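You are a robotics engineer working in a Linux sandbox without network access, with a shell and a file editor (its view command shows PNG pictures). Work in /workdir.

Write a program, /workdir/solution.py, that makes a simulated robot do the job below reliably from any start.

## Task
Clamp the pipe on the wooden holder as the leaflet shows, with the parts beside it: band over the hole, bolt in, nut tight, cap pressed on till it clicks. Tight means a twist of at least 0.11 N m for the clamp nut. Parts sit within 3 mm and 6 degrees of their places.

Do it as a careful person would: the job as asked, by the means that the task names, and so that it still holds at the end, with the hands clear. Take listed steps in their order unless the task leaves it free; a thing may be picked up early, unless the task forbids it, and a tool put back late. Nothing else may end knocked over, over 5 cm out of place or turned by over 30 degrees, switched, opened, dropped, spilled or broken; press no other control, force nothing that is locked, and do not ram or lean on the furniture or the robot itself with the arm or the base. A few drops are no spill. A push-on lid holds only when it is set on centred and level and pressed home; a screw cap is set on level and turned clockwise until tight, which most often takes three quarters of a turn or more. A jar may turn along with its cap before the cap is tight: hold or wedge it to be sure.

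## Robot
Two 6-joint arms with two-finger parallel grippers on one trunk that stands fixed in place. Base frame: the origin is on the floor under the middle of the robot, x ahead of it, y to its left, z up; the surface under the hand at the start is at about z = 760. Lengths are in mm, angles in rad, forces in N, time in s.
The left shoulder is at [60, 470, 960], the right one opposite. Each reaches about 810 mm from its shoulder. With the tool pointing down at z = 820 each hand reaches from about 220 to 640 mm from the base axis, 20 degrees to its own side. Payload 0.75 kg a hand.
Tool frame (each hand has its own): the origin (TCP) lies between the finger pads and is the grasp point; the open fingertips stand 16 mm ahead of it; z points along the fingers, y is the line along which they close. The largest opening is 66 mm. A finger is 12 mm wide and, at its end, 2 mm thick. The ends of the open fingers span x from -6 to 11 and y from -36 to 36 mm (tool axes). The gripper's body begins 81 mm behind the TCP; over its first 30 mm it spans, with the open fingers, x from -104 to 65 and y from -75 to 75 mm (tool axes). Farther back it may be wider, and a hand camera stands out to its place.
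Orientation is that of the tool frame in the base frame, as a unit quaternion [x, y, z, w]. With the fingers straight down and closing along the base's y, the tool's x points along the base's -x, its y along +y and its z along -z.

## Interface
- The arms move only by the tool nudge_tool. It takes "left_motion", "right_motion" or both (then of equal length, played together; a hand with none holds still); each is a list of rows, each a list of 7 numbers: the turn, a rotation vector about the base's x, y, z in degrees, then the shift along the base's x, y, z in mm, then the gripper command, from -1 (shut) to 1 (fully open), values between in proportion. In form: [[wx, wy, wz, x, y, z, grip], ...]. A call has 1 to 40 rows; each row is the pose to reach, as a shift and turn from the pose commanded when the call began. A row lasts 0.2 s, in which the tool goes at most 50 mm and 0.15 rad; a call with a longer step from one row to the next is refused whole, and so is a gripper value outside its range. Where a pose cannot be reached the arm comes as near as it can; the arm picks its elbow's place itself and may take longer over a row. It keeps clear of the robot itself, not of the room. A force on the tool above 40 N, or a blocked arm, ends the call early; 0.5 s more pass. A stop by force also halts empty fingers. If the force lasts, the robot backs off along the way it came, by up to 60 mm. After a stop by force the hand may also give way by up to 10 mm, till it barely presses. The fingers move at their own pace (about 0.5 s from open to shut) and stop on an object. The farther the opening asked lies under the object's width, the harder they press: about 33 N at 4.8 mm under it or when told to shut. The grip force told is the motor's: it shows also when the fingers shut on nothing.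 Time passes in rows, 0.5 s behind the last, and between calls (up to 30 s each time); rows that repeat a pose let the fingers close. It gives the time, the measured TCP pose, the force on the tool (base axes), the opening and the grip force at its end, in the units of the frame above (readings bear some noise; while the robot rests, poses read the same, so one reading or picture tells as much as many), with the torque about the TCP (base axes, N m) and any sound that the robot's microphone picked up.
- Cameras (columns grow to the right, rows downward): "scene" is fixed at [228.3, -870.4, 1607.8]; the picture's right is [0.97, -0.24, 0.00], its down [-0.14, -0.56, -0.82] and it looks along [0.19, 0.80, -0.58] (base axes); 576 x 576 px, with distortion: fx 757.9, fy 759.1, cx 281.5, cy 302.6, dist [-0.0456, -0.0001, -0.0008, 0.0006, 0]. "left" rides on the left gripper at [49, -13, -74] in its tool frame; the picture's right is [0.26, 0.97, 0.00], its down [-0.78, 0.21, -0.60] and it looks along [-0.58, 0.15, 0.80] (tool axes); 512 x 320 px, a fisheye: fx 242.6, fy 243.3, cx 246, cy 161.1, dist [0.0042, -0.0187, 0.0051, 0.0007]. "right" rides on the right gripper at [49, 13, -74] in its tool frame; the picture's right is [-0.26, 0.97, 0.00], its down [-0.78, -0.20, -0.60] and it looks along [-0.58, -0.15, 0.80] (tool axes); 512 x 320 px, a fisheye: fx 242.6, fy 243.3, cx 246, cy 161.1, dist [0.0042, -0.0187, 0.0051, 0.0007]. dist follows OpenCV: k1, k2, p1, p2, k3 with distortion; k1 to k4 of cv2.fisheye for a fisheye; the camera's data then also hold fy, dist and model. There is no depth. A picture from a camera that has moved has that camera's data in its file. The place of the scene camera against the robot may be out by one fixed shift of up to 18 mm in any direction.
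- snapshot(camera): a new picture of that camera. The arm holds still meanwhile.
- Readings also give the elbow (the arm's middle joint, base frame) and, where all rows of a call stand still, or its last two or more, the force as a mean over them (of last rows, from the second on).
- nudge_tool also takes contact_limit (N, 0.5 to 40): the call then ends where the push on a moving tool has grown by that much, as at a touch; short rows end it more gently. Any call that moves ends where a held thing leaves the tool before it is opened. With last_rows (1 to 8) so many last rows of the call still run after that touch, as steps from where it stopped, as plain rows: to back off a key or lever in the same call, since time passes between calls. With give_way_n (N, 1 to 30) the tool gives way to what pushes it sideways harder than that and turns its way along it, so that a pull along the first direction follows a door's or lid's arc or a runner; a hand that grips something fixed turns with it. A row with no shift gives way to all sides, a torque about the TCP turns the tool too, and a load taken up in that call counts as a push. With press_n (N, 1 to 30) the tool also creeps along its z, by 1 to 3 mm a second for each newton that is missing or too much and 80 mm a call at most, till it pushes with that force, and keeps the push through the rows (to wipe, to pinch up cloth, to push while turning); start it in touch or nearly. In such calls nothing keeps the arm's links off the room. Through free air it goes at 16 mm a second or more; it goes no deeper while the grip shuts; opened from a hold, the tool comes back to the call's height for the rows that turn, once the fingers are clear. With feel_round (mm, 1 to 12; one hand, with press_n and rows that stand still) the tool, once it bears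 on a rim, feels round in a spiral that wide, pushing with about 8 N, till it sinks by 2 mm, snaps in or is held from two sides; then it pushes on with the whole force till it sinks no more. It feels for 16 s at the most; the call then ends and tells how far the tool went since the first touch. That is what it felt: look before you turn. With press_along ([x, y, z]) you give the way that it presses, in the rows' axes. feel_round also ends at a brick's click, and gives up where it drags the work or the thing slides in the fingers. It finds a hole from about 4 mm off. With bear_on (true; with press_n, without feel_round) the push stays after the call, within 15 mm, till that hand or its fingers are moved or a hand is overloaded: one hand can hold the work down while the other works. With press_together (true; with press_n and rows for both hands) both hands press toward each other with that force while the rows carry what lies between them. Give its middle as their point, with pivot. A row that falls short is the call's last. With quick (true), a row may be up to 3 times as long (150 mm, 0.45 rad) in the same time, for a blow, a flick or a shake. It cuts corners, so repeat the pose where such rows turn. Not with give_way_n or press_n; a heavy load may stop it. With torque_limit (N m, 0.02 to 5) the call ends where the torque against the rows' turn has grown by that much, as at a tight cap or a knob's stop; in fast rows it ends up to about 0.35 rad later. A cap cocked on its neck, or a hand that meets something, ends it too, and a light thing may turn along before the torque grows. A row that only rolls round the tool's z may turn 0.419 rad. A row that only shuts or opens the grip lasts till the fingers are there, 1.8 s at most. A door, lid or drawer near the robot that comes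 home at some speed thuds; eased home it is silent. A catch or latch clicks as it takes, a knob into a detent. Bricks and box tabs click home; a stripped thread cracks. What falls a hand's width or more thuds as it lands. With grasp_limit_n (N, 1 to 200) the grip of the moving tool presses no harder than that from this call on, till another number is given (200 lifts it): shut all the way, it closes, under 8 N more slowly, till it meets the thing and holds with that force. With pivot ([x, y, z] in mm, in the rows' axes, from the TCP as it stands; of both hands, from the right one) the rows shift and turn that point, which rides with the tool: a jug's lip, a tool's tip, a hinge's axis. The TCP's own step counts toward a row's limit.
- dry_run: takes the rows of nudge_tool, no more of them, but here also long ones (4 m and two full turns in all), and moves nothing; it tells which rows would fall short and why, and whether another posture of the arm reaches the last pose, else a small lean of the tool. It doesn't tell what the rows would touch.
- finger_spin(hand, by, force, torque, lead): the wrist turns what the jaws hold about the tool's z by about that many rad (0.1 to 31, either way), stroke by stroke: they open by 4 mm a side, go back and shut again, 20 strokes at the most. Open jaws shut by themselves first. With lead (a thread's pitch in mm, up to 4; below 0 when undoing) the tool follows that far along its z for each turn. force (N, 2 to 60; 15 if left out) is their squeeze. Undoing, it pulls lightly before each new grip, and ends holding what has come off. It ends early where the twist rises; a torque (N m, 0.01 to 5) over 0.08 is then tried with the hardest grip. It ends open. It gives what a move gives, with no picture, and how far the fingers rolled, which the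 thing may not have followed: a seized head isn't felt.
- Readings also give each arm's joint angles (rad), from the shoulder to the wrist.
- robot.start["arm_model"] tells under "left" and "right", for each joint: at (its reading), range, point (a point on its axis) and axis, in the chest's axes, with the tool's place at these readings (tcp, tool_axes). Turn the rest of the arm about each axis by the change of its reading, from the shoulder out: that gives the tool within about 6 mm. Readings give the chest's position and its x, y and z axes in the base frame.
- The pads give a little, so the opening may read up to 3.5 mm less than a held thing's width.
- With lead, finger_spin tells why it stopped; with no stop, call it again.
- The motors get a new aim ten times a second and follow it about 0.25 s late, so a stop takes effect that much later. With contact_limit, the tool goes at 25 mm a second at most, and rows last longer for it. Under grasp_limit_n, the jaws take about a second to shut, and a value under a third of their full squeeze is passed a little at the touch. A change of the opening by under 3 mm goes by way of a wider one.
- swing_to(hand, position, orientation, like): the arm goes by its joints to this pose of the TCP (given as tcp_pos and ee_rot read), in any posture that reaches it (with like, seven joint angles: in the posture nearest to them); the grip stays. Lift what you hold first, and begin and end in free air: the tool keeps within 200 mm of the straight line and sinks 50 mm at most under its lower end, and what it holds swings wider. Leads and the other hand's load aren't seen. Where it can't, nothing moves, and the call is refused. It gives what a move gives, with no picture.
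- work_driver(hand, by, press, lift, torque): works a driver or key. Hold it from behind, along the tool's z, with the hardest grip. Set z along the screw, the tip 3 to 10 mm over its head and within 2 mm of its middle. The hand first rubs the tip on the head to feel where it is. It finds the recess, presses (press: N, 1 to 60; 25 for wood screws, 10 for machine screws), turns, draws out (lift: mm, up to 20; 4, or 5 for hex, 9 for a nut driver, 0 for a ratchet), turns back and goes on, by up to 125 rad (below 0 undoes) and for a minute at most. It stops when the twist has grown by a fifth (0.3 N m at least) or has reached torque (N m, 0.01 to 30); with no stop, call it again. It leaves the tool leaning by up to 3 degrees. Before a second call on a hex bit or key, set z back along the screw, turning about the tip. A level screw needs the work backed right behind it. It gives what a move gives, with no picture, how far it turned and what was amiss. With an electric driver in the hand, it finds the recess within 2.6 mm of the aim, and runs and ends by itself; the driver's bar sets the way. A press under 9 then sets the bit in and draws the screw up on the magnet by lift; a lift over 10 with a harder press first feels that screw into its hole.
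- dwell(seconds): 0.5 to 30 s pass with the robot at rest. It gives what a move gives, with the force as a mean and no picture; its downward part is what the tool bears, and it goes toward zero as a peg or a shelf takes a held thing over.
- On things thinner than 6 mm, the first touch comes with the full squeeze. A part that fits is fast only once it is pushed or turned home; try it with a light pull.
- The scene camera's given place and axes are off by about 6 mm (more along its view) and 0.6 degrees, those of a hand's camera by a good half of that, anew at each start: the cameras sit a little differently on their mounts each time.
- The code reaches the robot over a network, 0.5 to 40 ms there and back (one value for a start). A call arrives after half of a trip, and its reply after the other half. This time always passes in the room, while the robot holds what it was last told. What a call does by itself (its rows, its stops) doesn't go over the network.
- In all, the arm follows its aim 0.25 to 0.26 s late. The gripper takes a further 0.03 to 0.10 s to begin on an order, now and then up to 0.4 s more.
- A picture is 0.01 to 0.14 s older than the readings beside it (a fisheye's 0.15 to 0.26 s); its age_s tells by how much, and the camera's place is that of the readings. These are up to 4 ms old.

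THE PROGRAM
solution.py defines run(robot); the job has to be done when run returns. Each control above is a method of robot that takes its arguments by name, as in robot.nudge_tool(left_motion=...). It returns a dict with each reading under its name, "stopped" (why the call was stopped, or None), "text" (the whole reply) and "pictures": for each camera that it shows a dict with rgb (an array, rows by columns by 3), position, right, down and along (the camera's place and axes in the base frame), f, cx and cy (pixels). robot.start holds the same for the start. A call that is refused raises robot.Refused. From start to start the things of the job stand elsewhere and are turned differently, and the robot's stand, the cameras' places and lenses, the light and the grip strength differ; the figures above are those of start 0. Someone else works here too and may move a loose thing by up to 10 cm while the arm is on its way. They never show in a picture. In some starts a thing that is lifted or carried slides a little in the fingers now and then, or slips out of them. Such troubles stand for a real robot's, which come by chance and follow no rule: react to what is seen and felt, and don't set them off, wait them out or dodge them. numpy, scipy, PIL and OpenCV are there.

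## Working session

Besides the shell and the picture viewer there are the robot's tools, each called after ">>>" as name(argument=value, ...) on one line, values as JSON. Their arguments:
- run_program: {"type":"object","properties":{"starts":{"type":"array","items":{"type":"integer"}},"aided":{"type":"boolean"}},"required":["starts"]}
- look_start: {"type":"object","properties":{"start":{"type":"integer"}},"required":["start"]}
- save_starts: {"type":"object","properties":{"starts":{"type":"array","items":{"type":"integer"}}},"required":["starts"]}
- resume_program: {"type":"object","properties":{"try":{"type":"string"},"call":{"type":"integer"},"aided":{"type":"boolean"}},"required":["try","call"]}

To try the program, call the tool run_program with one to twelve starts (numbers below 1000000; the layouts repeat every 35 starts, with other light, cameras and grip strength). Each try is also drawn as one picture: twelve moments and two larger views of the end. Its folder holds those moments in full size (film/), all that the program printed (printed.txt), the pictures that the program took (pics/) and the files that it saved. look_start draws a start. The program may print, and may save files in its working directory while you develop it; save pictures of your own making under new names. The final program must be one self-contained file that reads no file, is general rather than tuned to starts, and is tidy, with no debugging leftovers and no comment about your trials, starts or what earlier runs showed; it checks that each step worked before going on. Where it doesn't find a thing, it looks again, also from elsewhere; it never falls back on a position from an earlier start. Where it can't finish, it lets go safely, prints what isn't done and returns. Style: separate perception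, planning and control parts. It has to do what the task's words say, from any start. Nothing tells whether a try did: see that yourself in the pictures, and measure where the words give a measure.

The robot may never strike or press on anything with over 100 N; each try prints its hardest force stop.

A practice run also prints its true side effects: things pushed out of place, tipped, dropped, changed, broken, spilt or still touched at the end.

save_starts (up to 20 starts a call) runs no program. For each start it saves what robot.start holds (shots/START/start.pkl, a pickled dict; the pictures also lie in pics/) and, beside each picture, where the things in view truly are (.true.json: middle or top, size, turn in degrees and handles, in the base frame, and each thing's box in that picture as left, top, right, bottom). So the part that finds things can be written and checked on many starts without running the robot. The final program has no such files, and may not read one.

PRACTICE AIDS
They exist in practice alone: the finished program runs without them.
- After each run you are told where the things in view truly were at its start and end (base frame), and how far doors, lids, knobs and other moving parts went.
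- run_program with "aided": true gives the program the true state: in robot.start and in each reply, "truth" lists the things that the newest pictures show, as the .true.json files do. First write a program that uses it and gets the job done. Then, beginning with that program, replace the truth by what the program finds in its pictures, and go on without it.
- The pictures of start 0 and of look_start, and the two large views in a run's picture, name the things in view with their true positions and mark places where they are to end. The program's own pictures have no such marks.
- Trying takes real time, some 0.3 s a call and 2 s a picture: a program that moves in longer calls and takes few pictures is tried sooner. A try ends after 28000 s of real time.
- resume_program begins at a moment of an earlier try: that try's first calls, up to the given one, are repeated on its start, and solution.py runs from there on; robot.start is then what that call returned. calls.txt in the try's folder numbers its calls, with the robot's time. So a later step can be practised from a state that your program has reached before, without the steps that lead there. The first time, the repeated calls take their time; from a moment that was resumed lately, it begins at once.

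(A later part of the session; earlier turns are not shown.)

```bash
cd /workdir; ls -R runs/003_start0; head -c 3500 runs/003_start0/printed.txt; cat runs/003_start0/calls.txt | cut -c1-200
```

```text
runs/003_start0:
calls.txt
film
film.png
pics
printed.txt
solution.py

runs/003_start0/film:
00_0s.png
01_0s.png
02_6s.png
03_6s.png
04_8s.png
05_8s.png
06_14s.png
07_14s.png
08_18s.png
09_18s.png
10_18s.png
11_18s.png

runs/003_start0/pics:
000_left.json
000_left.png
000_right.json
000_right.png
000_scene.json
000_scene.png
002_left.json
002_left.png
004_left.json
004_left.png
006_left.json
006_left.png
009_left.json
009_left.png
011_left.json
011_left.png
013_left.json
013_left.png
014_scene.json
014_scene.png
017_right.json
017_right.png
020_right.json
020_right.png
023_right.json
023_right.png
025_right.json
025_right.png
026_scene.json
026_scene.png
[{'name': 'steel band clamp', 'centre': [640.0, -91.0, 773.0], 'size': [76.0, 64.0, 32.0], 'yaw': -96.0, 'tilt': 11, 'foot_top_z': [752.0, 795.0]}, {'name': 'short carriage bolt', 'centre': [359.0, 30.0, 775.0], 'size': [20.0, 20.0, 30.0], 'yaw': -17.0, 'tilt': 0, 'foot_top_z': [760.0, 790.0]}, {'name': 'clamp nut', 'centre': [435.0, 17.0, 764.0], 'size': [14.0, 16.0, 8.0], 'yaw': 83.0, 'tilt': 0, 'foot_top_z': [760.0, 768.0]}, {'name': 'white end cap', 'centre': [399.0, -59.0, 773.0], 'size': [33.0, 33.0, 27.0], 'yaw': -124.0, 'tilt': 0, 'foot_top_z': [760.0, 787.0]}, {'name': 'tall socket', 'centre': [406.0, 157.0, 792.0], 'size': [19.0, 19.0, 64.0], 'yaw': -107.0, 'tilt': 0, 'foot_top_z': [760.0, 823.0]}]
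left t 2.4 cmd [520. 200. 960.] err [-6.1  4.5 -3.4] [0.23 0.69 0.11] F [-11.4, 6.3, -2.1] gap 66.2 None
time_s: 2.4
left_tcp_pos: [513.9, 204.5, 956.6]
left_ee_rot: [-0.001, 1.0, 0.002, -0.006]
left_contact_force: [-11.4, 6.3, -2.1]
left_moment: [0.1, 0.08, 0.1]
left_finger_gap: 66.2
left_finger_force: 0.1
left_joint angles: [0.529, 0.648, 0.0, 0.948, 0.003, 1.559, 0.529]
left_elbow: [258.8, 356.5, 1162.9]
right_tcp_pos: [323.8, -141.1, 1029.4]
right_ee_rot: [-0.002, 1.0, -0.01, -0.008]
right_contact_force: [-1.9, -1.4, -0.4]
right_moment: [-0.07, 0.05, -0.03]
right_finger_gap: 66.0
right_finger_force: 0.1
right_joint angles: [0.894, 0.232, 0.0, 1.37, 0.002, 1.566, 0.89]
right_elbow: [141.2, -370.7, 1237.2]
left joints allow a turn about the tool's z of: [3.491, -2.443]
chest position: [-0.1, -0.1, 960.1]
chest axes: [[1.0, 0.0, 0.0], [0.0, 1.0, 0.0], [0.0, 0.0, 1.0]]
dict_keys(['stopped', 'text', 'time_s', 'left_tcp_pos', 'left_ee_rot', 'left_contact_force', 'left_moment', 'left_finger_gap', 'left_finger_force', 'left_joint angles', 'left_elbow', 'right_tcp_pos', 'right_ee_rot', 'right_contact_force', 'right_moment', 'right_finger_gap', 'right_finger_force', 'right_joint angles', 'right_elbow', "left joints allow a turn about the tool's z of", 'chest position', 'chest axes', 'truth', 'pictures']) dict_keys([])
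taken dict_keys(['stopped', 'text', 'taken', 'truth', 'pictures'])
[{'name': 'steel band clamp', 'centre': [640.0, -91.0, 773.0], 'size': [76.0, 64.0, 32.0], 'yaw': -96.0, 'tilt': 11, 'foot_top_z': [752.0, 795.0]}, {'name': 'short carriage bolt', 'centre': [359.0, 30.0, 775.0], 'size': [20.0, 20.0, 30.0], 'yaw': -17.0, 'tilt': 0, 'foot_top_z': [760.0, 790.0]}, {'name': 'clamp nut', 'centre': [435.0, 17.0, 764.0], 'size': [14.0, 16.0, 8.0], 'yaw': 83.0, 'tilt': 0, 'foot_top_z': [760.0, 768.0]}, {'name': 'white end cap', 'centre': [399.0, -59.0, 773.0], 'size': [33.0, 33.0, 27.0], 'yaw': -124.0, 'tilt': 0, 'foot_top_z': [760.0, 787.0]}, {'name': 'tall socket', 'centre': [406.0, 157.0, 792.0], 'size': [19.0, 19.0, 64.0], 'yaw': -107.0, 'tilt': 0, 'foot_top_z': [760.0, 823.0]}, {'name': 'clamp leaflet', 'centre': [693.0, 138.0, 854.0], 'size': [300.0, 148.0, 187.0], 'yaw': -77.0, 'tilt': 0, 'foot_top_z': [760.0, 947.0]}]
left t 3.7 cmd [560. 230. 930.] err [ -4.6  -0.7 -12.6] [ 0.15  1.46 -0.67] F [10.2, -5.3, -0.9] gap 66.2 None
left t 4.9 cmd [570. 160. 930.] err [-4.2  5.5 -4.3] [ 0.1   0.51 -0.45] F [-9.0, 6.8, -0.2] gap 66.2 None
left t 6.0 cmd [570. 100. 920.] err [-4.6  4.8 -6.5] [ 0.24  0.51 -0.53] F [-10.3, 9.0, -2.1] gap 66.2 None
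left t 7.4 cmd [500. 130. 900.] err [ -3.7   0.  -13.7] [0.46 0.57 0.34] F [12.8, -10.2, -1.2] gap 66.2 None
left t 8.3 cmd [500. 100. 860.] err [-5.2  5.8 -2.9] [ 0.23  0.46 -0.23] F [-11.1,1 2.4 s nudge_tool
2 2.4 s snapshot
3 3.7 s nudge_tool
4 3.8 s snapshot
5 4.9 s nudge_tool
6 4.9 s snapshot
7 6.0 s nudge_tool
8 6.0 s snapshot
9 7.4 s nudge_tool
10 7.4 s snapshot
11 8.3 s nudge_tool
12 8.4 s snapshot
13 8.4 s snapshot
14 10.5 s nudge_tool
15 12.9 s nudge_tool
16 12.9 s snapshot
17 13.8 s nudge_tool
18 13.9 s snapshot
19 15.4 s nudge_tool
20 16.9 s nudge_tool
21 16.9 s snapshot
22 18.2 s nudge_tool
23 18.3 s snapshot
24 18.3 s snapshot
```

View /workdir/runs/003_start0/film.png

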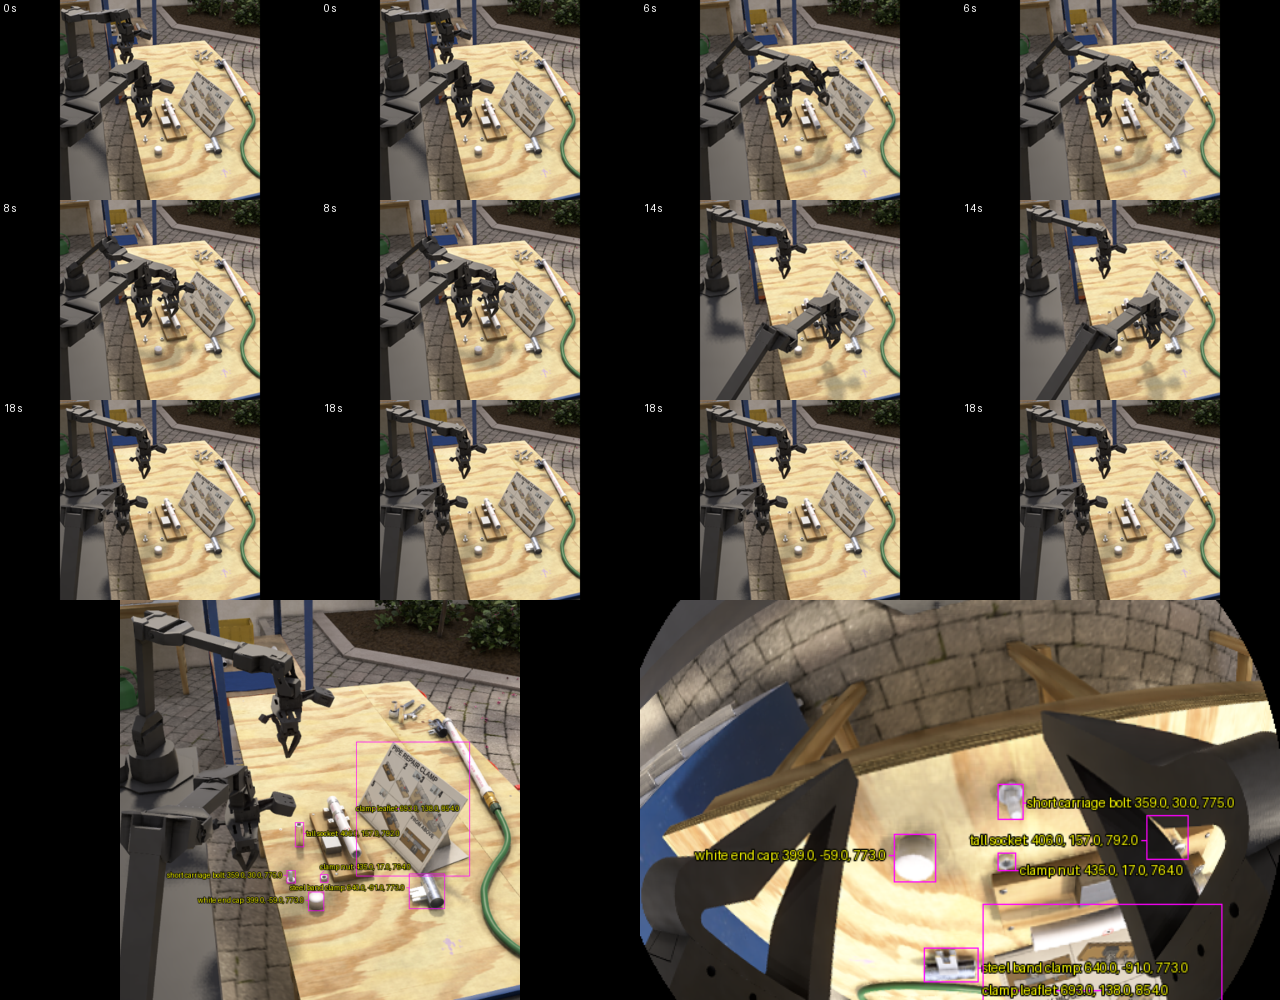

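```bash
cd /workdir; cat > mont.py <<'EOF'
import sys,cv2,numpy as np
# usage: mont.py out scale cols rot files...
out,sc,cols,rot=sys.argv[1],float(sys.argv[2]),int(sys.argv[3]),int(sys.argv[4])
ims=[]
for f in sys.argv[5:]:
    im=cv2.imread(f)
    if rot: im=im[::-1,::-1].copy()
    im=cv2.resize(im,None,fx=sc,fy=sc,interpolation=cv2.INTER_CUBIC if sc>=1 else cv2.INTER_AREA)
    cv2.putText(im,f.split('/')[-1][:-4],(4,16),0,0.5,(0,255,255),1)
    ims.append(im)
H=max(i.shape[0] for i in ims);W=max(i.shape[1] for i in ims)
ims=[np.pad(i,((0,H-i.shape[0]),(0,W-i.shape[1]),(0,0))) for i in ims]
while len(ims)%cols: ims.append(ims[0]*0)
cv2.imwrite(out,np.vstack([np.hstack(ims[i:i+cols]) for i in range(0,len(ims),cols)]))
EOF
P=runs/003_start0/pics; python3 mont.py tmp/a.png 1.9 2 1 $P/002_left.png $P/004_left.png $P/006_left.png $P/009_left.png $P/011_left.png $P/013_left.png
```

```text
(no output)
```

View /workdir/tmp/a.png

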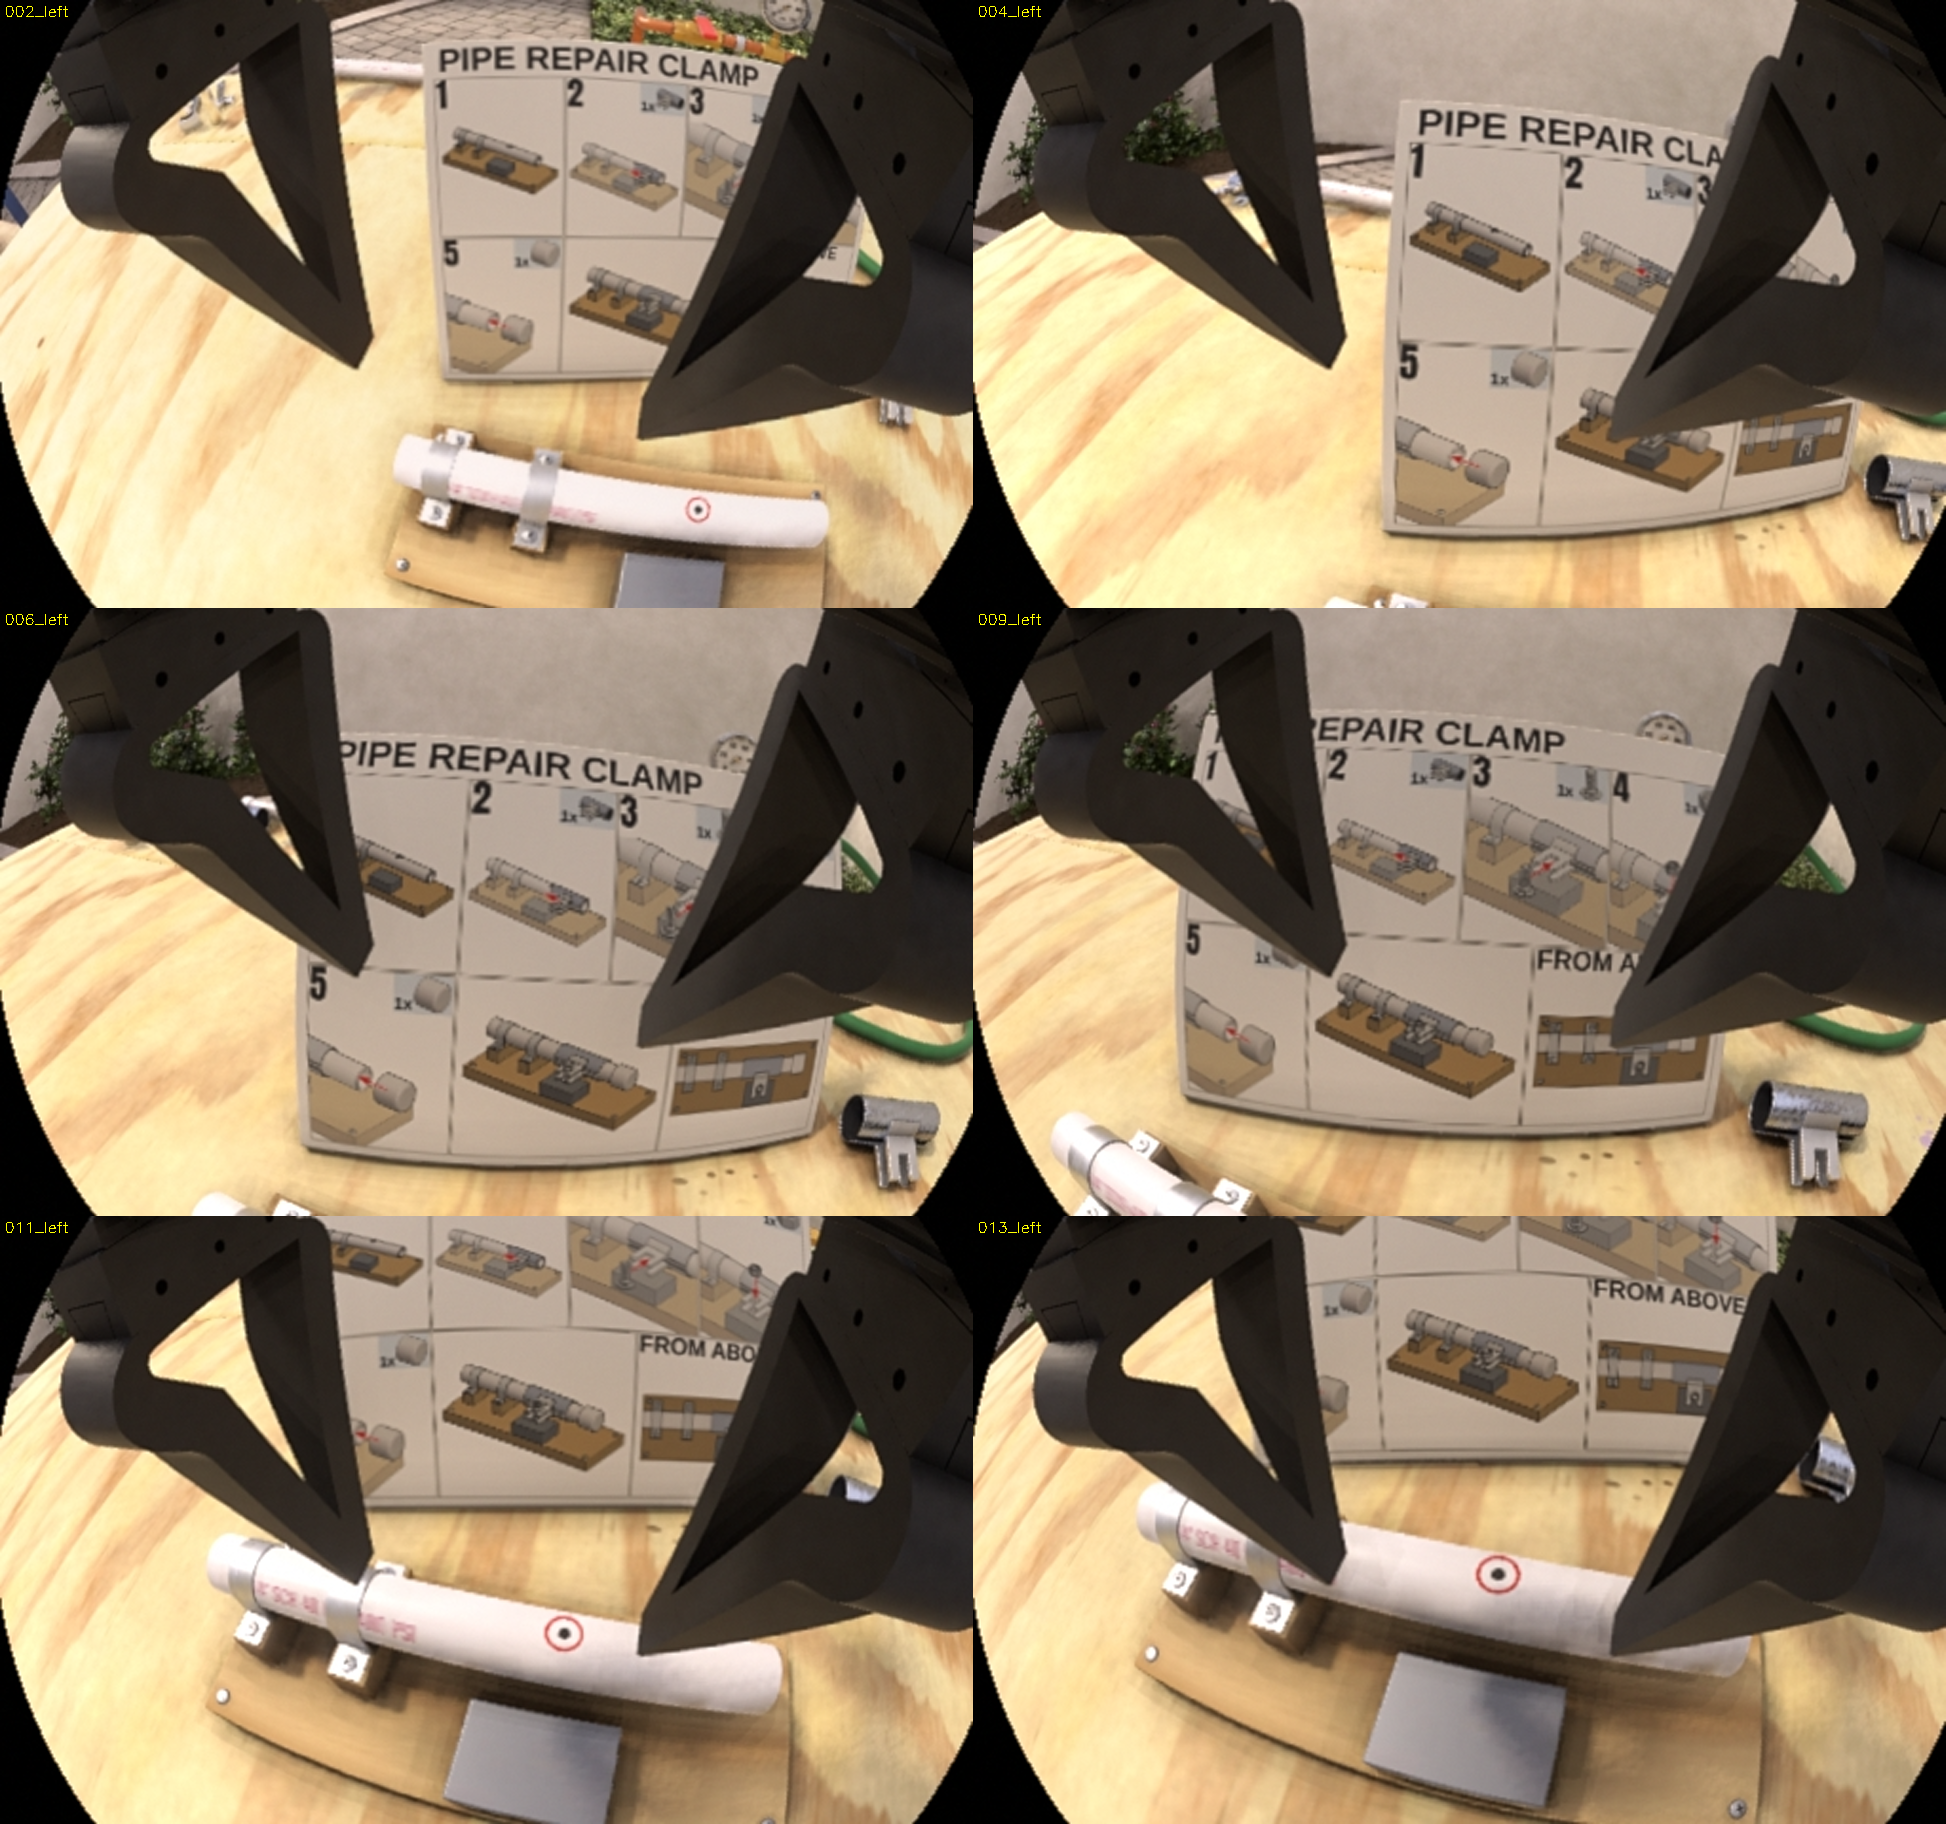

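```bash
cd /workdir
python3 - <<'EOF'
import pickle,numpy as np
np.set_printoptions(precision=3,suppress=True,linewidth=200)
from scipy.spatial.transform import Rotation as Rot
for s in [0,1,5,8]:
  d=pickle.load(open(f'/workdir/shots/{s}/start.pkl','rb'))
  print(d['chest position'],d['left_tcp_pos'],d['right_tcp_pos'])
  for side in ['left','right']:
    m=d['arm_model'][side]
    # undo to zero config
    P=np.array(m['point']);A=np.array(m['axis']);q=np.array(m['at']);tcp=np.array(m['tcp']);T=np.array(m['tool_axes'])
    for i in [6,5,4,3,1,0]:
        R=Rot.from_rotvec(-q[i]*A[i]/np.linalg.norm(A[i])).as_matrix()
        for j in range(i+1,7):
            P[j]=P[i]+R@(P[j]-P[i]);A[j]=R@A[j]
        tcp=P[i]+R@(tcp-P[i]);T=T@R.T
    if s in(0,1): print(side);print(np.hstack([P,A]));print(tcp,T)
  for c in ['left','right']:
    p=d['pictures'][c]
    R=Rot.from_quat(d[c+'_ee_rot']).as_matrix()
    print(c,R.T@(p['position']-d[c+'_tcp_pos']),R.T@p['right'],R.T@p['along'],p['f'],p['fy'],p['cx'],p['cy'],p['dist'])
EOF
```

```text
[-0.1, -0.1, 960.1] [313.2, 166.0, 1105.0] [324.3, -140.3, 1029.4]
left
[[ 60.    470.    -48.      0.      0.     -1.   ]
 [ 60.    470.     -0.     -0.      1.      0.   ]
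 [ 60.    470.     -0.      0.      0.      0.   ]
 [119.587 470.016 300.059  -0.      1.      0.   ]
 [119.637 469.966 499.966   0.      0.     -1.   ]
 [119.632 469.986 600.029  -0.      1.      0.   ]
 [119.668 470.031 704.751   0.      0.     -1.   ]]
[119.571 469.946 799.768] [[ 1.    -0.001  0.001]
 [ 0.001  1.    -0.   ]
 [-0.001 -0.     1.   ]]
right
[[  60.    -470.     -48.1      0.       0.       1.   ]
 [  60.    -470.       0.      -0.       1.       0.   ]
 [  60.    -470.       0.       0.       0.       0.   ]
 [ 119.56  -470.001  299.982   -0.       1.       0.   ]
 [ 119.513 -469.961  499.965   -0.      -0.       1.   ]
 [ 119.489 -470.011  599.949   -0.       1.      -0.   ]
 [ 119.446 -469.964  704.672   -0.       0.       1.   ]]
[ 119.388 -469.962  799.692] [[ 1.     0.001  0.001]
 [-0.001  1.    -0.   ]
 [-0.001  0.     1.   ]]
left [ 48.527 -12.918 -73.237] [0.257 0.966 0.001] [-0.577  0.152  0.803] 242.6 243.3 246.0 161.1 [ 0.004 -0.019  0.005  0.001]
right [ 48.182  12.907 -73.747] [-0.255  0.967  0.   ] [-0.577 -0.153  0.802] 242.6 243.3 246.0 161.1 [ 0.004 -0.019  0.005  0.001]
[0.1, 0.0, 959.8] [330.7, 124.4, 1006.9] [310.3, -169.3, 1086.4]
left
[[ 60.    470.    -48.      0.      0.     -1.   ]
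 [ 60.    470.      0.     -0.      1.      0.   ]
 [ 60.    470.      0.      0.      0.      0.   ]
 [119.505 470.037 299.979  -0.      1.     -0.   ]
 [119.495 469.969 500.009   0.     -0.     -1.   ]
 [119.44  469.935 600.02   -0.      1.      0.   ]
 [119.482 470.014 704.848   0.     -0.     -1.   ]]
[119.39  469.973 799.77 ] [[ 1.    -0.001  0.001]
 [ 0.001  1.     0.   ]
 [-0.001  0.     1.   ]]
right
[[  60.    -470.     -48.1      0.       0.       1.   ]
 [  60.    -470.       0.       0.       1.       0.   ]
 [  60.    -470.       0.       0.       0.       0.   ]
 [ 119.542 -470.001  300.051    0.       1.      -0.   ]
 [ 119.569 -470.009  500.043   -0.       0.       1.   ]
 [ 119.573 -470.007  599.969    0.       1.      -0.   ]
 [ 119.522 -470.037  704.693   -0.       0.       1.   ]]
[ 119.487 -469.991  799.714] [[ 1.     0.001  0.001]
 [-0.001  1.    -0.   ]
 [-0.001  0.     1.   ]]
left [ 48.28  -12.763 -73.571] [0.256 0.967 0.002] [-0.577  0.151  0.803] 242.6 243.3 246.0 161.1 [ 0.004 -0.019  0.005  0.001]
right [ 48.331  13.063 -73.67 ] [-0.257  0.966  0.001] [-0.577 -0.154  0.802] 242.6 243.3 246.0 161.1 [ 0.004 -0.019  0.005  0.001]
[-0.1, 0.0, 960.1] [345.8, 69.0, 1013.6] [344.0, -237.1, 1067.5]
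left [ 48.349 -13.063 -73.374] [ 0.256  0.967 -0.001] [-0.575  0.153  0.803] 242.6 243.3 246.0 161.1 [ 0.004 -0.019  0.005  0.001]
right [ 48.136  12.95  -74.026] [-0.256  0.967 -0.001] [-0.576 -0.152  0.803] 242.6 243.3 246.0 161.1 [ 0.004 -0.019  0.005  0.001]
[0.1, -0.0, 960.1] [340.8, 92.5, 1012.1] [345.0, -235.5, 1061.4]
left [ 48.55  -13.114 -73.501] [0.257 0.966 0.002] [-0.577  0.152  0.803] 242.6 243.3 246.0 161.1 [ 0.004 -0.019  0.005  0.001]
right [ 48.033  12.701 -73.797] [-0.257  0.966  0.002] [-0.577 -0.155  0.802] 242.6 243.3 246.0 161.1 [ 0.004 -0.019  0.005  0.001]
```

```bash
cd /workdir; cat > lib0.py <<'EOF'
import numpy as np, cv2, pickle
from scipy.spatial.transform import Rotation as Rot
DOWN=np.array([[-1.,0,0],[0,1,0],[0,0,-1]])
def Rz(d): return Rot.from_euler('z',d,degrees=True).as_matrix()
def Ry(d): return Rot.from_euler('y',d,degrees=True).as_matrix()
def Rx(d): return Rot.from_euler('x',d,degrees=True).as_matrix()
def rz(a): c,s=np.cos(a),np.sin(a); return np.array([[c,-s,0],[s,c,0],[0,0,1.]])
def ry(a): c,s=np.cos(a),np.sin(a); return np.array([[c,0,s],[0,1.,0],[-s,0,c]])
np.set_printoptions(precision=2,suppress=True,linewidth=200)
SH={'left':np.array([60,470,960.]),'right':np.array([60,-470,960.])}
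LO=np.array([-3.054,-1.815,0.035,-3.054,-1.832,-3.054]);HI=np.array([3.054,1.2217,3.1067,3.054,2.199,3.054])
def canon(side,q7):
    s=-1 if side=='left' else 1
    return np.array([s*q7[0],q7[1],q7[3],s*q7[4],q7[5],s*q7[6]])
def fk(side,q,jac=False):
    p=SH[side].copy();R=rz(q[0]);O=[p.copy(),p.copy()];A=[np.array([0,0,1.]),R[:,1]]
    R=R@ry(q[1]);p=p+R@[59.55,0,300];O.append(p);A.append(R[:,1])
    R=R@ry(q[2]);p=p+R@[0,0,300];O.append(p);A.append(R[:,2])
    R=R@rz(q[3]);O.append(p);A.append(R[:,1])
    R=R@ry(q[4]);O.append(p);A.append(R[:,2])
    R=R@rz(q[5]);p=p+R@[0,0,199.7]
    if jac: return p,R,np.array([np.r_[np.cross(a,p-o),a] for a,o in zip(A,O)]).T
    return p,R
def ik(side,p,R):
    w=np.array(p)-199.7*R[:,2]-SH[side]
    q0=np.arctan2(w[1],w[0]);r=np.hypot(w[0],w[1]);D=np.hypot(r,w[2])
    a=np.hypot(59.55,300);b=300;o=np.arctan2(59.55,300)
    c=(D*D-a*a-b*b)/(2*a*b)
    if abs(c)>1: return None
    e=np.arccos(c);q1=np.arctan2(r,w[2])-np.arctan2(b*np.sin(e),a+b*np.cos(e))-o;q2=e+o
    M=(rz(q0)@ry(q1+q2)).T@R
    q4=np.arccos(np.clip(M[2,2],-1,1));q3=np.arctan2(M[1,2],M[0,2]);q5=np.arctan2(M[2,1],-M[2,0])
    return np.array([q0,q1,q2,q3,q4,q5])
def ok(q): return q is not None and (q>LO).all() and (q<HI).all()
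class Arm:
    def __init__(s,robot,side):
        s.r=robot; s.side=side; s.last=robot.start
        s.p,s.R=s.read(); s.g=1.0; s.log=[]
    def read(s,d=None):
        d=d or s.last
        return np.array(d[s.side+'_tcp_pos']),Rot.from_quat(d[s.side+'_ee_rot']).as_matrix()
    def q(s): return canon(s.side,s.last[s.side+'_joint angles'])
    def move(s,p=None,R=None,g=None,step=30,rstep=0.12,hold=0,quiet=False,**kw):
        p=s.p if p is None else np.array(p,float); R=s.R if R is None else R
        g=s.g if g is None else g
        qc=ik(s.side,p,R)
        if not ok(qc): print('UNREACHABLE',p,qc); return s.last
        rv=Rot.from_matrix(R@s.R.T).as_rotvec(); d=p-s.p
        n=int(max(1,np.ceil(np.linalg.norm(d)/step),np.ceil(np.linalg.norm(rv)/rstep)))
        rows=[[*np.degrees(rv*k/n),*(d*k/n),g] for k in range(1,n+1)]
        rows+=[rows[-1]]*hold
        s.last=s.r.nudge_tool(**{s.side+'_motion':[[float(x) for x in r] for r in rows]},**kw)
        s.p,s.R,s.g=p,R,g
        a,b=s.read()
        s.log.append(dict(p=p,R=R,qc=qc,last={k:v for k,v in s.last.items() if k not in('pictures','truth')}))
        if not quiet: print(s.side[0],'t',s.last['time_s'],'cmd',p,'err',a-p,'dq',np.round(1000*(s.q()-qc)).astype(int),'F',s.last[s.side+'_contact_force'],'gap',s.last[s.side+'_finger_gap'],s.last['stopped'])
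        if s.last['stopped'] or not s.last['text'].startswith('time_s'): print(s.last['text'].split('time_s')[0])
        return s.last
    def snap(s):
        r=s.r.snapshot(camera=s.side); return r
def look(side,target,dist,az,el,roll=0):
    """tool pose so that the camera looks at target along direction (az, el below the horizon)"""
    sg=1 if side=='left' else -1
    c=np.array([48.4,-13*sg,-73.6]);al=np.array([-0.577,0.153*sg,0.8023]);rt=np.array([0.256*sg,0.9667,0]);dn=np.cross(al,rt)
    C=np.array([rt,dn,al]).T
    a=Rz(az)@Ry(el)@[1,0,0];r=Rz(az)@[0,1,0];W=np.array([r,np.cross(a,r),a]).T@Rz(roll)
    R=Rot.from_matrix(W@C.T).as_matrix()
    return np.array(target)-dist*a-R@c,R
EOF
cat > solution.py <<'EOF'
import sys; sys.path.insert(0,'/workdir')
from lib0 import *
def run(robot):
    L=Arm(robot,'left'); R=Arm(robot,'right')
    R.move([330,-300,1030],DOWN)
    L.move([470,110,900],DOWN)
    L.move([480,100,880],DOWN); L.snap()
    q0=ik('left',L.p,L.R)
    for j in range(6):
        out=[]
        for d in [10,20,30,25,20,15,10,5,0,-5,-10,-20,-18,-16,-14,-12,-10,-8,-6,-4,-2,0]:
            q=q0.copy();q[j]+=d/1000
            L.move(*fk('left',q),quiet=True)
            out.append((d,np.round(1000*(L.q()-q0)).astype(int)[j],np.round(1000*(ik('left',*L.read())-q0),1)[j]))
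        print(j,' '.join('%d:%d/%.1f'%o for o in out))
        print(np.round(1000*(L.q()-q0)).astype(int))
    pickle.dump(L.log,open('log.pkl','wb'))
    r=robot.dry_run(left_motion=[[0,0,0,50,0,0,1],[0,0,0,100,0,0,1]]);print(r['text'])
    L.move([400,250,1000],DOWN)
    r=robot.dry_run(right_motion=[[0,0,0,k*20,k*20,-200,1] for k in range(5,14)]);print(r['text'])
EOF
```

```text
(no output)
```

>>> run_program(starts=[0])

```text
start 0: the program ran to its end; ended at 104 s after 139 calls; force stops 0; side effects: none; picture: runs/004_start0/film.png
truly, at the start (base frame, mm): steel band clamp middle [640.0, -91.0, 773.0], turned -96.0 degrees; short carriage bolt middle [359.0, 30.0, 775.0], turned -17.0 degrees; clamp nut middle [435.0, 17.0, 764.0], turned 83.0 degrees; white end cap middle [399.0, -59.0, 773.0], turned -124.0 degrees; tall socket middle [406.0, 157.0, 792.0], turned -107.0 degrees
truly, at the end (base frame, mm): steel band clamp middle [640.0, -91.0, 773.0], turned -96.0 degrees; short carriage bolt middle [359.0, 30.0, 775.0], turned -17.0 degrees; clamp nut middle [435.0, 17.0, 764.0], turned 83.0 degrees; white end cap middle [399.0, -59.0, 773.0], turned -124.0 degrees; tall socket middle [406.0, 157.0, 792.0], turned -107.0 degrees; spare repair clamp sprung half middle [426.0, -581.0, 990.0], turned to 16.4 degrees (shut 0.0, open 60.0); clamp leaflet middle [693.0, 138.0, 854.0], turned -77.0 degrees; carriage bolt middle [390.0, -697.0, 968.0], turned 120.0 degrees; steel parts dish middle [620.0, -590.0, 981.0], turned -90.0 degrees
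truly, parts that move: spare repair clamp sprung half turns from 0 (shut) to 60 (open) degrees: 16.4 at the start, 16.4 to 16.4 on the way, 16.4 at the end
8   7  16   2] F [5.4, 4.0, 1.5] gap 66.0 None
l t 4.1 cmd [470. 110. 900.] err [-6.5  2.9 -2.7] dq [ -3 -16  39   0  -7  -3] F [-9.5, 7.5, -0.9] gap 66.2 None
l t 4.8 cmd [480. 100. 880.] err [-6.7  3.7 -2.2] dq [ -2 -24  52   0 -16  -2] F [-9.7, 8.3, -0.1] gap 66.2 None
0 10:5/5.3 20:19/18.5 30:26/25.8 25:26/26.2 20:26/26.7 15:24/23.9 10:17/17.1 5:13/12.5 0:6/6.8 -5:1/1.7 -10:-4/-5.0 -20:-13/-12.7 -18:-13/-12.8 -16:-13/-12.8 -14:-13/-13.9 -12:-13/-13.9 -10:-13/-13.0 -8:-11/-11.4 -6:-11/-10.2 -4:-8/-6.7 -2:-8/-6.5 0:-8/-7.1
[ -8 -14  45  -2 -27   3]
1 10:-14/-12.6 20:-7/-6.8 30:4/3.6 25:6/4.3 20:6/5.5 15:6/5.4 10:6/4.0 5:6/5.3 0:4/4.3 -5:4/4.2 -10:0/0.3 -20:-12/-12.8 -18:-14/-15.1 -16:-17/-16.6 -14:-17/-15.0 -12:-17/-17.5 -10:-17/-16.3 -8:-17/-15.8 -6:-17/-16.0 -4:-17/-16.1 -2:-17/-15.8 0:-17/-15.4
[ -2 -17  42  -5 -16   5]
2 10:42/42.0 20:49/48.5 30:58/57.3 25:63/61.3 20:61/61.0 15:56/58.1 10:52/54.1 5:47/47.7 0:37/36.9 -5:31/30.1 -10:31/32.5 -20:24/20.2 -18:24/23.3 -16:24/24.9 -14:24/24.9 -12:31/32.0 -10:31/31.3 -8:31/32.6 -6:31/32.6 -4:31/30.6 -2:33/31.0 0:37/35.7
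[ -1 -12  37  -7 -20   5]
3 10:5/3.2 20:14/16.3 30:21/21.9 25:21/21.9 20:16/15.0 15:14/15.0 10:12/13.7 5:0/-0.4 0:-2/-0.4 -5:-10/-10.3 -10:-10/-10.5 -20:-21/-19.4 -18:-21/-21.0 -16:-21/-21.0 -14:-19/-19.4 -12:-17/-19.4 -10:-17/-19.3 -8:-17/-19.3 -6:-10/-10.9 -4:-10/-10.7 -2:-10/-10.7 0:-10/-10.7
[ -1 -12  38 -10 -15   1]
4 10:-15/-15.7 20:3/1.5 30:15/15.1 25:13/11.2 20:3/1.4 15:5/1.0 10:-4/-4.7 5:-4/-3.8 0:-15/-17.9 -5:-20/-19.2 -10:-27/-28.1 -20:-39/-36.9 -18:-39/-37.5 -16:-30/-32.7 -14:-29/-30.3 -12:-29/-30.3 -10:-32/-33.9 -8:-34/-32.5 -6:-16/-15.3 -4:-16/-16.9 -2:-20/-22.8 0:-20/-22.8
[ -1 -12  40  -3 -20   1]
5 10:3/3.3 20:17/16.0 30:22/19.6 25:22/19.6 20:22/19.6 15:17/15.6 10:13/11.8 5:13/11.8 0:10/9.9 -5:1/0.8 -10:1/0.8 -20:-8/-7.8 -18:-8/-7.8 -16:-8/-7.8 -14:-8/-7.7 -12:-8/-7.7 -10:-8/-7.6 -8:-8/-7.8 -6:-8/-7.8 -4:-8/-7.8 -2:-8/-7.8 0:-2/-4.2
[ -1 -10  30  -5  -9  -2]
left hand would fall short: row 2 (row 2: joint 2 at its end (1 is at the shoulder); short by 51.0 mm and 0.0 rad; no clear posture reaches the last pose from here; it does with the tool turned by [-0.367, -0.367, 0.0] rad about the base axes)
l t 103.5 cmd [ 400.  250. 1000.] err [-1.4 -2.2 -1.9] dq [-2  8 -4 -7  6 -2] F [6.6, -5.3, 1.9] gap 66.2 None
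right hand would fall short: row 7, 8, 9 (row 7: joint 2 at its end (1 is at the shoulder); short by 22.0 mm and 0.0 rad; no clear posture reaches the last pose from here)
```

```bash
cd /workdir; cat runs/$(ls runs | tail -1)/printed.txt
```

```text
r t 1.8 cmd [ 330. -300. 1030.] err [0.2 3.2 2.8] dq [  3   8 -18   7  16   2] F [5.4, 4.0, 1.5] gap 66.0 None
l t 4.1 cmd [470. 110. 900.] err [-6.5  2.9 -2.7] dq [ -3 -16  39   0  -7  -3] F [-9.5, 7.5, -0.9] gap 66.2 None
l t 4.8 cmd [480. 100. 880.] err [-6.7  3.7 -2.2] dq [ -2 -24  52   0 -16  -2] F [-9.7, 8.3, -0.1] gap 66.2 None
0 10:5/5.3 20:19/18.5 30:26/25.8 25:26/26.2 20:26/26.7 15:24/23.9 10:17/17.1 5:13/12.5 0:6/6.8 -5:1/1.7 -10:-4/-5.0 -20:-13/-12.7 -18:-13/-12.8 -16:-13/-12.8 -14:-13/-13.9 -12:-13/-13.9 -10:-13/-13.0 -8:-11/-11.4 -6:-11/-10.2 -4:-8/-6.7 -2:-8/-6.5 0:-8/-7.1
[ -8 -14  45  -2 -27   3]
1 10:-14/-12.6 20:-7/-6.8 30:4/3.6 25:6/4.3 20:6/5.5 15:6/5.4 10:6/4.0 5:6/5.3 0:4/4.3 -5:4/4.2 -10:0/0.3 -20:-12/-12.8 -18:-14/-15.1 -16:-17/-16.6 -14:-17/-15.0 -12:-17/-17.5 -10:-17/-16.3 -8:-17/-15.8 -6:-17/-16.0 -4:-17/-16.1 -2:-17/-15.8 0:-17/-15.4
[ -2 -17  42  -5 -16   5]
2 10:42/42.0 20:49/48.5 30:58/57.3 25:63/61.3 20:61/61.0 15:56/58.1 10:52/54.1 5:47/47.7 0:37/36.9 -5:31/30.1 -10:31/32.5 -20:24/20.2 -18:24/23.3 -16:24/24.9 -14:24/24.9 -12:31/32.0 -10:31/31.3 -8:31/32.6 -6:31/32.6 -4:31/30.6 -2:33/31.0 0:37/35.7
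[ -1 -12  37  -7 -20   5]
3 10:5/3.2 20:14/16.3 30:21/21.9 25:21/21.9 20:16/15.0 15:14/15.0 10:12/13.7 5:0/-0.4 0:-2/-0.4 -5:-10/-10.3 -10:-10/-10.5 -20:-21/-19.4 -18:-21/-21.0 -16:-21/-21.0 -14:-19/-19.4 -12:-17/-19.4 -10:-17/-19.3 -8:-17/-19.3 -6:-10/-10.9 -4:-10/-10.7 -2:-10/-10.7 0:-10/-10.7
[ -1 -12  38 -10 -15   1]
4 10:-15/-15.7 20:3/1.5 30:15/15.1 25:13/11.2 20:3/1.4 15:5/1.0 10:-4/-4.7 5:-4/-3.8 0:-15/-17.9 -5:-20/-19.2 -10:-27/-28.1 -20:-39/-36.9 -18:-39/-37.5 -16:-30/-32.7 -14:-29/-30.3 -12:-29/-30.3 -10:-32/-33.9 -8:-34/-32.5 -6:-16/-15.3 -4:-16/-16.9 -2:-20/-22.8 0:-20/-22.8
[ -1 -12  40  -3 -20   1]
5 10:3/3.3 20:17/16.0 30:22/19.6 25:22/19.6 20:22/19.6 15:17/15.6 10:13/11.8 5:13/11.8 0:10/9.9 -5:1/0.8 -10:1/0.8 -20:-8/-7.8 -18:-8/-7.8 -16:-8/-7.8 -14:-8/-7.7 -12:-8/-7.7 -10:-8/-7.6 -8:-8/-7.8 -6:-8/-7.8 -4:-8/-7.8 -2:-8/-7.8 0:-2/-4.2
[ -1 -10  30  -5  -9  -2]
left hand would fall short: row 2 (row 2: joint 2 at its end (1 is at the shoulder); short by 51.0 mm and 0.0 rad; no clear posture reaches the last pose from here; it does with the tool turned by [-0.367, -0.367, 0.0] rad about the base axes)
l t 103.5 cmd [ 400.  250. 1000.] err [-1.4 -2.2 -1.9] dq [-2  8 -4 -7  6 -2] F [6.6, -5.3, 1.9] gap 66.2 None
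right hand would fall short: row 7, 8, 9 (row 7: joint 2 at its end (1 is at the shoulder); short by 22.0 mm and 0.0 rad; no clear posture reaches the last pose from here)
```

```bash
cd /workdir; cat > solution.py <<'EOF'
import sys; sys.path.insert(0,'/workdir')
from lib0 import *
def run(robot):
    L=Arm(robot,'left'); R=Arm(robot,'right')
    R.move([330,-300,1030],DOWN)
    def v(A,t,d,az,el,roll=0):
        p,Rm=look(A.side,t,d,az,el,roll)
        if not ok(ik(A.side,p,Rm)): print('skip',t,az,el); return
        A.move(p,Rm); A.snap()
    H=[510,90,800]
    v(L,H,260,0,65); v(L,H,200,-40,60); v(L,H,200,-75,45);v(L,H,180,-40,40); v(L,H,170,10,50); v(L,H,220,10,80)
    L.move([420,180,930],DOWN)
    v(L,[406,157,800],160,-20,60)
    L.move([400,300,1000],DOWN)
    v(R,H,260,30,60); v(R,[520,20,810],170,90,40); v(R,[520,20,810],160,60,30);v(R,[500,60,800],160,20,45)
    R.move([480,-60,930],Ry(-10)@DOWN)
    B=[640,-91,775]
    v(R,B,170,10,45); v(R,B,140,0,35);v(R,B,140,40,30);v(R,B,140,80,25)
    R.move([480,-100,930],Ry(-10)@DOWN)
    v(R,[399,-59,775],150,30,50); v(R,[435,17,765],140,30,50); v(R,[359,30,775],140,30,50);v(R,[359,30,775],130,60,25)
    R.move([400,-100,950],DOWN)
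    for g in [0.5,0,-0.5,-1]:
        R.move(g=g,hold=3);R.snap()
EOF
```

```text
(no output)
```

>>> run_program(starts=[0], aided=true)

```text
start 0: the program ran to its end; ended at 45 s after 40 calls; force stops 0; side effects: none; picture: runs/005_start0/film.png
truly, at the start (base frame, mm): steel band clamp middle [640.0, -91.0, 773.0], turned -96.0 degrees; short carriage bolt middle [359.0, 30.0, 775.0], turned -17.0 degrees; clamp nut middle [435.0, 17.0, 764.0], turned 83.0 degrees; white end cap middle [399.0, -59.0, 773.0], turned -124.0 degrees; tall socket middle [406.0, 157.0, 792.0], turned -107.0 degrees
truly, at the end (base frame, mm): steel band clamp middle [640.0, -91.0, 773.0], turned -96.0 degrees; short carriage bolt middle [337.0, 43.0, 768.0], turned 94.0 degrees; clamp nut middle [435.0, 17.0, 764.0], turned 83.0 degrees; white end cap middle [392.0, -69.0, 773.0], turned -118.0 degrees; tall socket middle [406.0, 157.0, 792.0], turned -107.0 degrees; clamp leaflet middle [693.0, 138.0, 854.0], turned -77.0 degrees
truly, parts that move: spare repair clamp sprung half turns from 0 (shut) to 60 (open) degrees: 16.4 at the start, 16.4 to 16.4 on the way, 16.4 at the end; blue bleed cock turns from 0 (shut) to 90 (open) degrees: 0 at the start, 0 to 0 on the way, 0 at the end
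67 -11.18] dq [  3  25  -9 -14  28   6] F [9.6, -7.3, -2.6] gap 66.2 None
l t 9.2 cmd [454.85 136.5  855.66] err [-3.15  3.9  -9.66] dq [ 11  15   5 -31   6  33] F [9.0, -6.2, -2.7] gap 66.2 None
l t 11.3 cmd [455.86  80.62 859.68] err [-2.86  5.78 -2.28] dq [  5 -23  50  -3 -25   8] F [-8.4, 8.8, -0.3] gap 66.2 None
skip [510, 90, 800] 10 80
l t 12.9 cmd [420. 180. 930.] err [-1.5 -0.8 -5.9] dq [-3  7  9 -3 -9  1] F [5.9, -5.7, 0.5] gap 66.2 None
l t 14.6 cmd [369.65 170.41 859.66] err [0.35 1.79 5.84] dq [  8 -17   7 -10   2   0] F [0.5, -0.6, 2.4] gap 66.2 None
l t 16.6 cmd [ 400.  300. 1000.] err [-4.8  1.5 -7.6] dq [  3   0  25 -10  -8  14] F [0.1, 0.0, -3.9] gap 66.2 None
skip [510, 90, 800] 30 60
r t 20.3 cmd [520.17 -44.47 859.23] err [-0.47 -5.43 -3.73] dq [ -12   58 -104   15   78   15] F [-4.1, -4.4, 1.2] gap 66.0 None
r t 21.9 cmd [488.45 -34.98 842.29] err [ -1.65  -4.92 -17.09] dq [-14  38 -20  36  34 -40] F [10.1, 8.4, -2.6] gap 66.0 None
skip [500, 60, 800] 20 45
r t 24.7 cmd [480. -60. 930.] err [ 0.6 -4.1 -3.5] dq [ -6 -16  41   3 -24 -10] F [-9.3, -11.1, -1.8] gap 66.0 None
skip [640, -91, 775] 10 45
skip [640, -91, 775] 0 35
r t 27.0 cmd [ 604.82 -120.74  797.29] err [-6.02 -2.96 -4.09] dq [ -6  -6  20  28  13 -24] F [-11.1, -7.0, 2.1] gap 66.0 None
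skip [640, -91, 775] 80 25
r t 29.3 cmd [ 480. -100.  930.] err [ -3.6  -3.2 -17.8] dq [ -1  13  35   5 -18 -10] F [1.4, 0.0, -3.8] gap 66.0 None
r t 31.3 cmd [362.63 -80.19 819.36] err [ 0.57 -4.31 -1.16] dq [-12  -4  11  15  -1 -10] F [3.8, 3.1, -0.1] gap 66.0 None
r t 32.6 cmd [404.2   -0.98 801.7 ] err [ 1.4  -8.52 -2.4 ] dq [-14 -22  53  11 -24 -16] F [-7.8, -10.1, 2.2] gap 66.0 None
r t 33.8 cmd [328.2   12.02 811.7 ] err [ -4.3   -5.12 -12.8 ] dq [ -2  11  24  14 -14 -14] F [5.9, 10.9, -3.9] gap 66.0 None
r t 35.5 cmd [339.76  -3.66 788.96] err [ -6.76  -4.24 -10.56] dq [ -2  14   4  69  18 -68] F [3.9, 7.5, -5.1] gap 66.0 None
r t 38.4 cmd [ 400. -100.  950.] err [-2.7 -0.9 -0.6] dq [  3 -13  22   0 -13 -11] F [-6.8, -8.0, -1.3] gap 66.0 None
r t 40.0 cmd [ 400. -100.  950.] err [-2.8 -1.  -0.2] dq [ 3 -7 13  0 -3 -8] F [-6.6, -8.2, -0.9] gap 50.0 None
r t 41.5 cmd [ 400. -100.  950.] err [-2.5 -0.1 -0.1] dq [ 1 -7 13  3 -6 -8] F [-2.9, -1.9, 0.1] gap 32.8 None
r t 43.1 cmd [ 400. -100.  950.] err [-2.8 -0.6 -0.4] dq [ 1 -6 10  3 -1 -8] F [-7.0, -8.2, -1.6] gap 17.0 None
r t 44.6 cmd [ 400. -100.  950.] err [-1.1  0.7 -0.5] dq [  1  -6  10   3 -11  -8] F [1.5, 1.4, 1.1] gap 0.0 None
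```

```bash
cd /workdir; D=runs/$(ls runs | tail -1); ls $D/pics | grep png | tr '\n' ' '
```

```text
000_left.png 000_right.png 000_scene.png 003_left.png 006_left.png 008_left.png 010_left.png 013_left.png 016_left.png 020_right.png 023_right.png 027_right.png 030_right.png 033_right.png 035_right.png 037_right.png 041_right.png 043_right.png 045_right.png 048_right.png 
```

```bash
cd /workdir; P=runs/005_start0/pics; python3 mont.py tmp/a.png 1.9 2 1 $P/003_left.png $P/006_left.png $P/008_left.png $P/010_left.png $P/013_left.png $P/016_left.png; python3 mont.py tmp/b.png 1.9 2 1 $P/020_right.png $P/023_right.png $P/027_right.png $P/030_right.png $P/035_right.png $P/037_right.png
```

```text
(no output)
```

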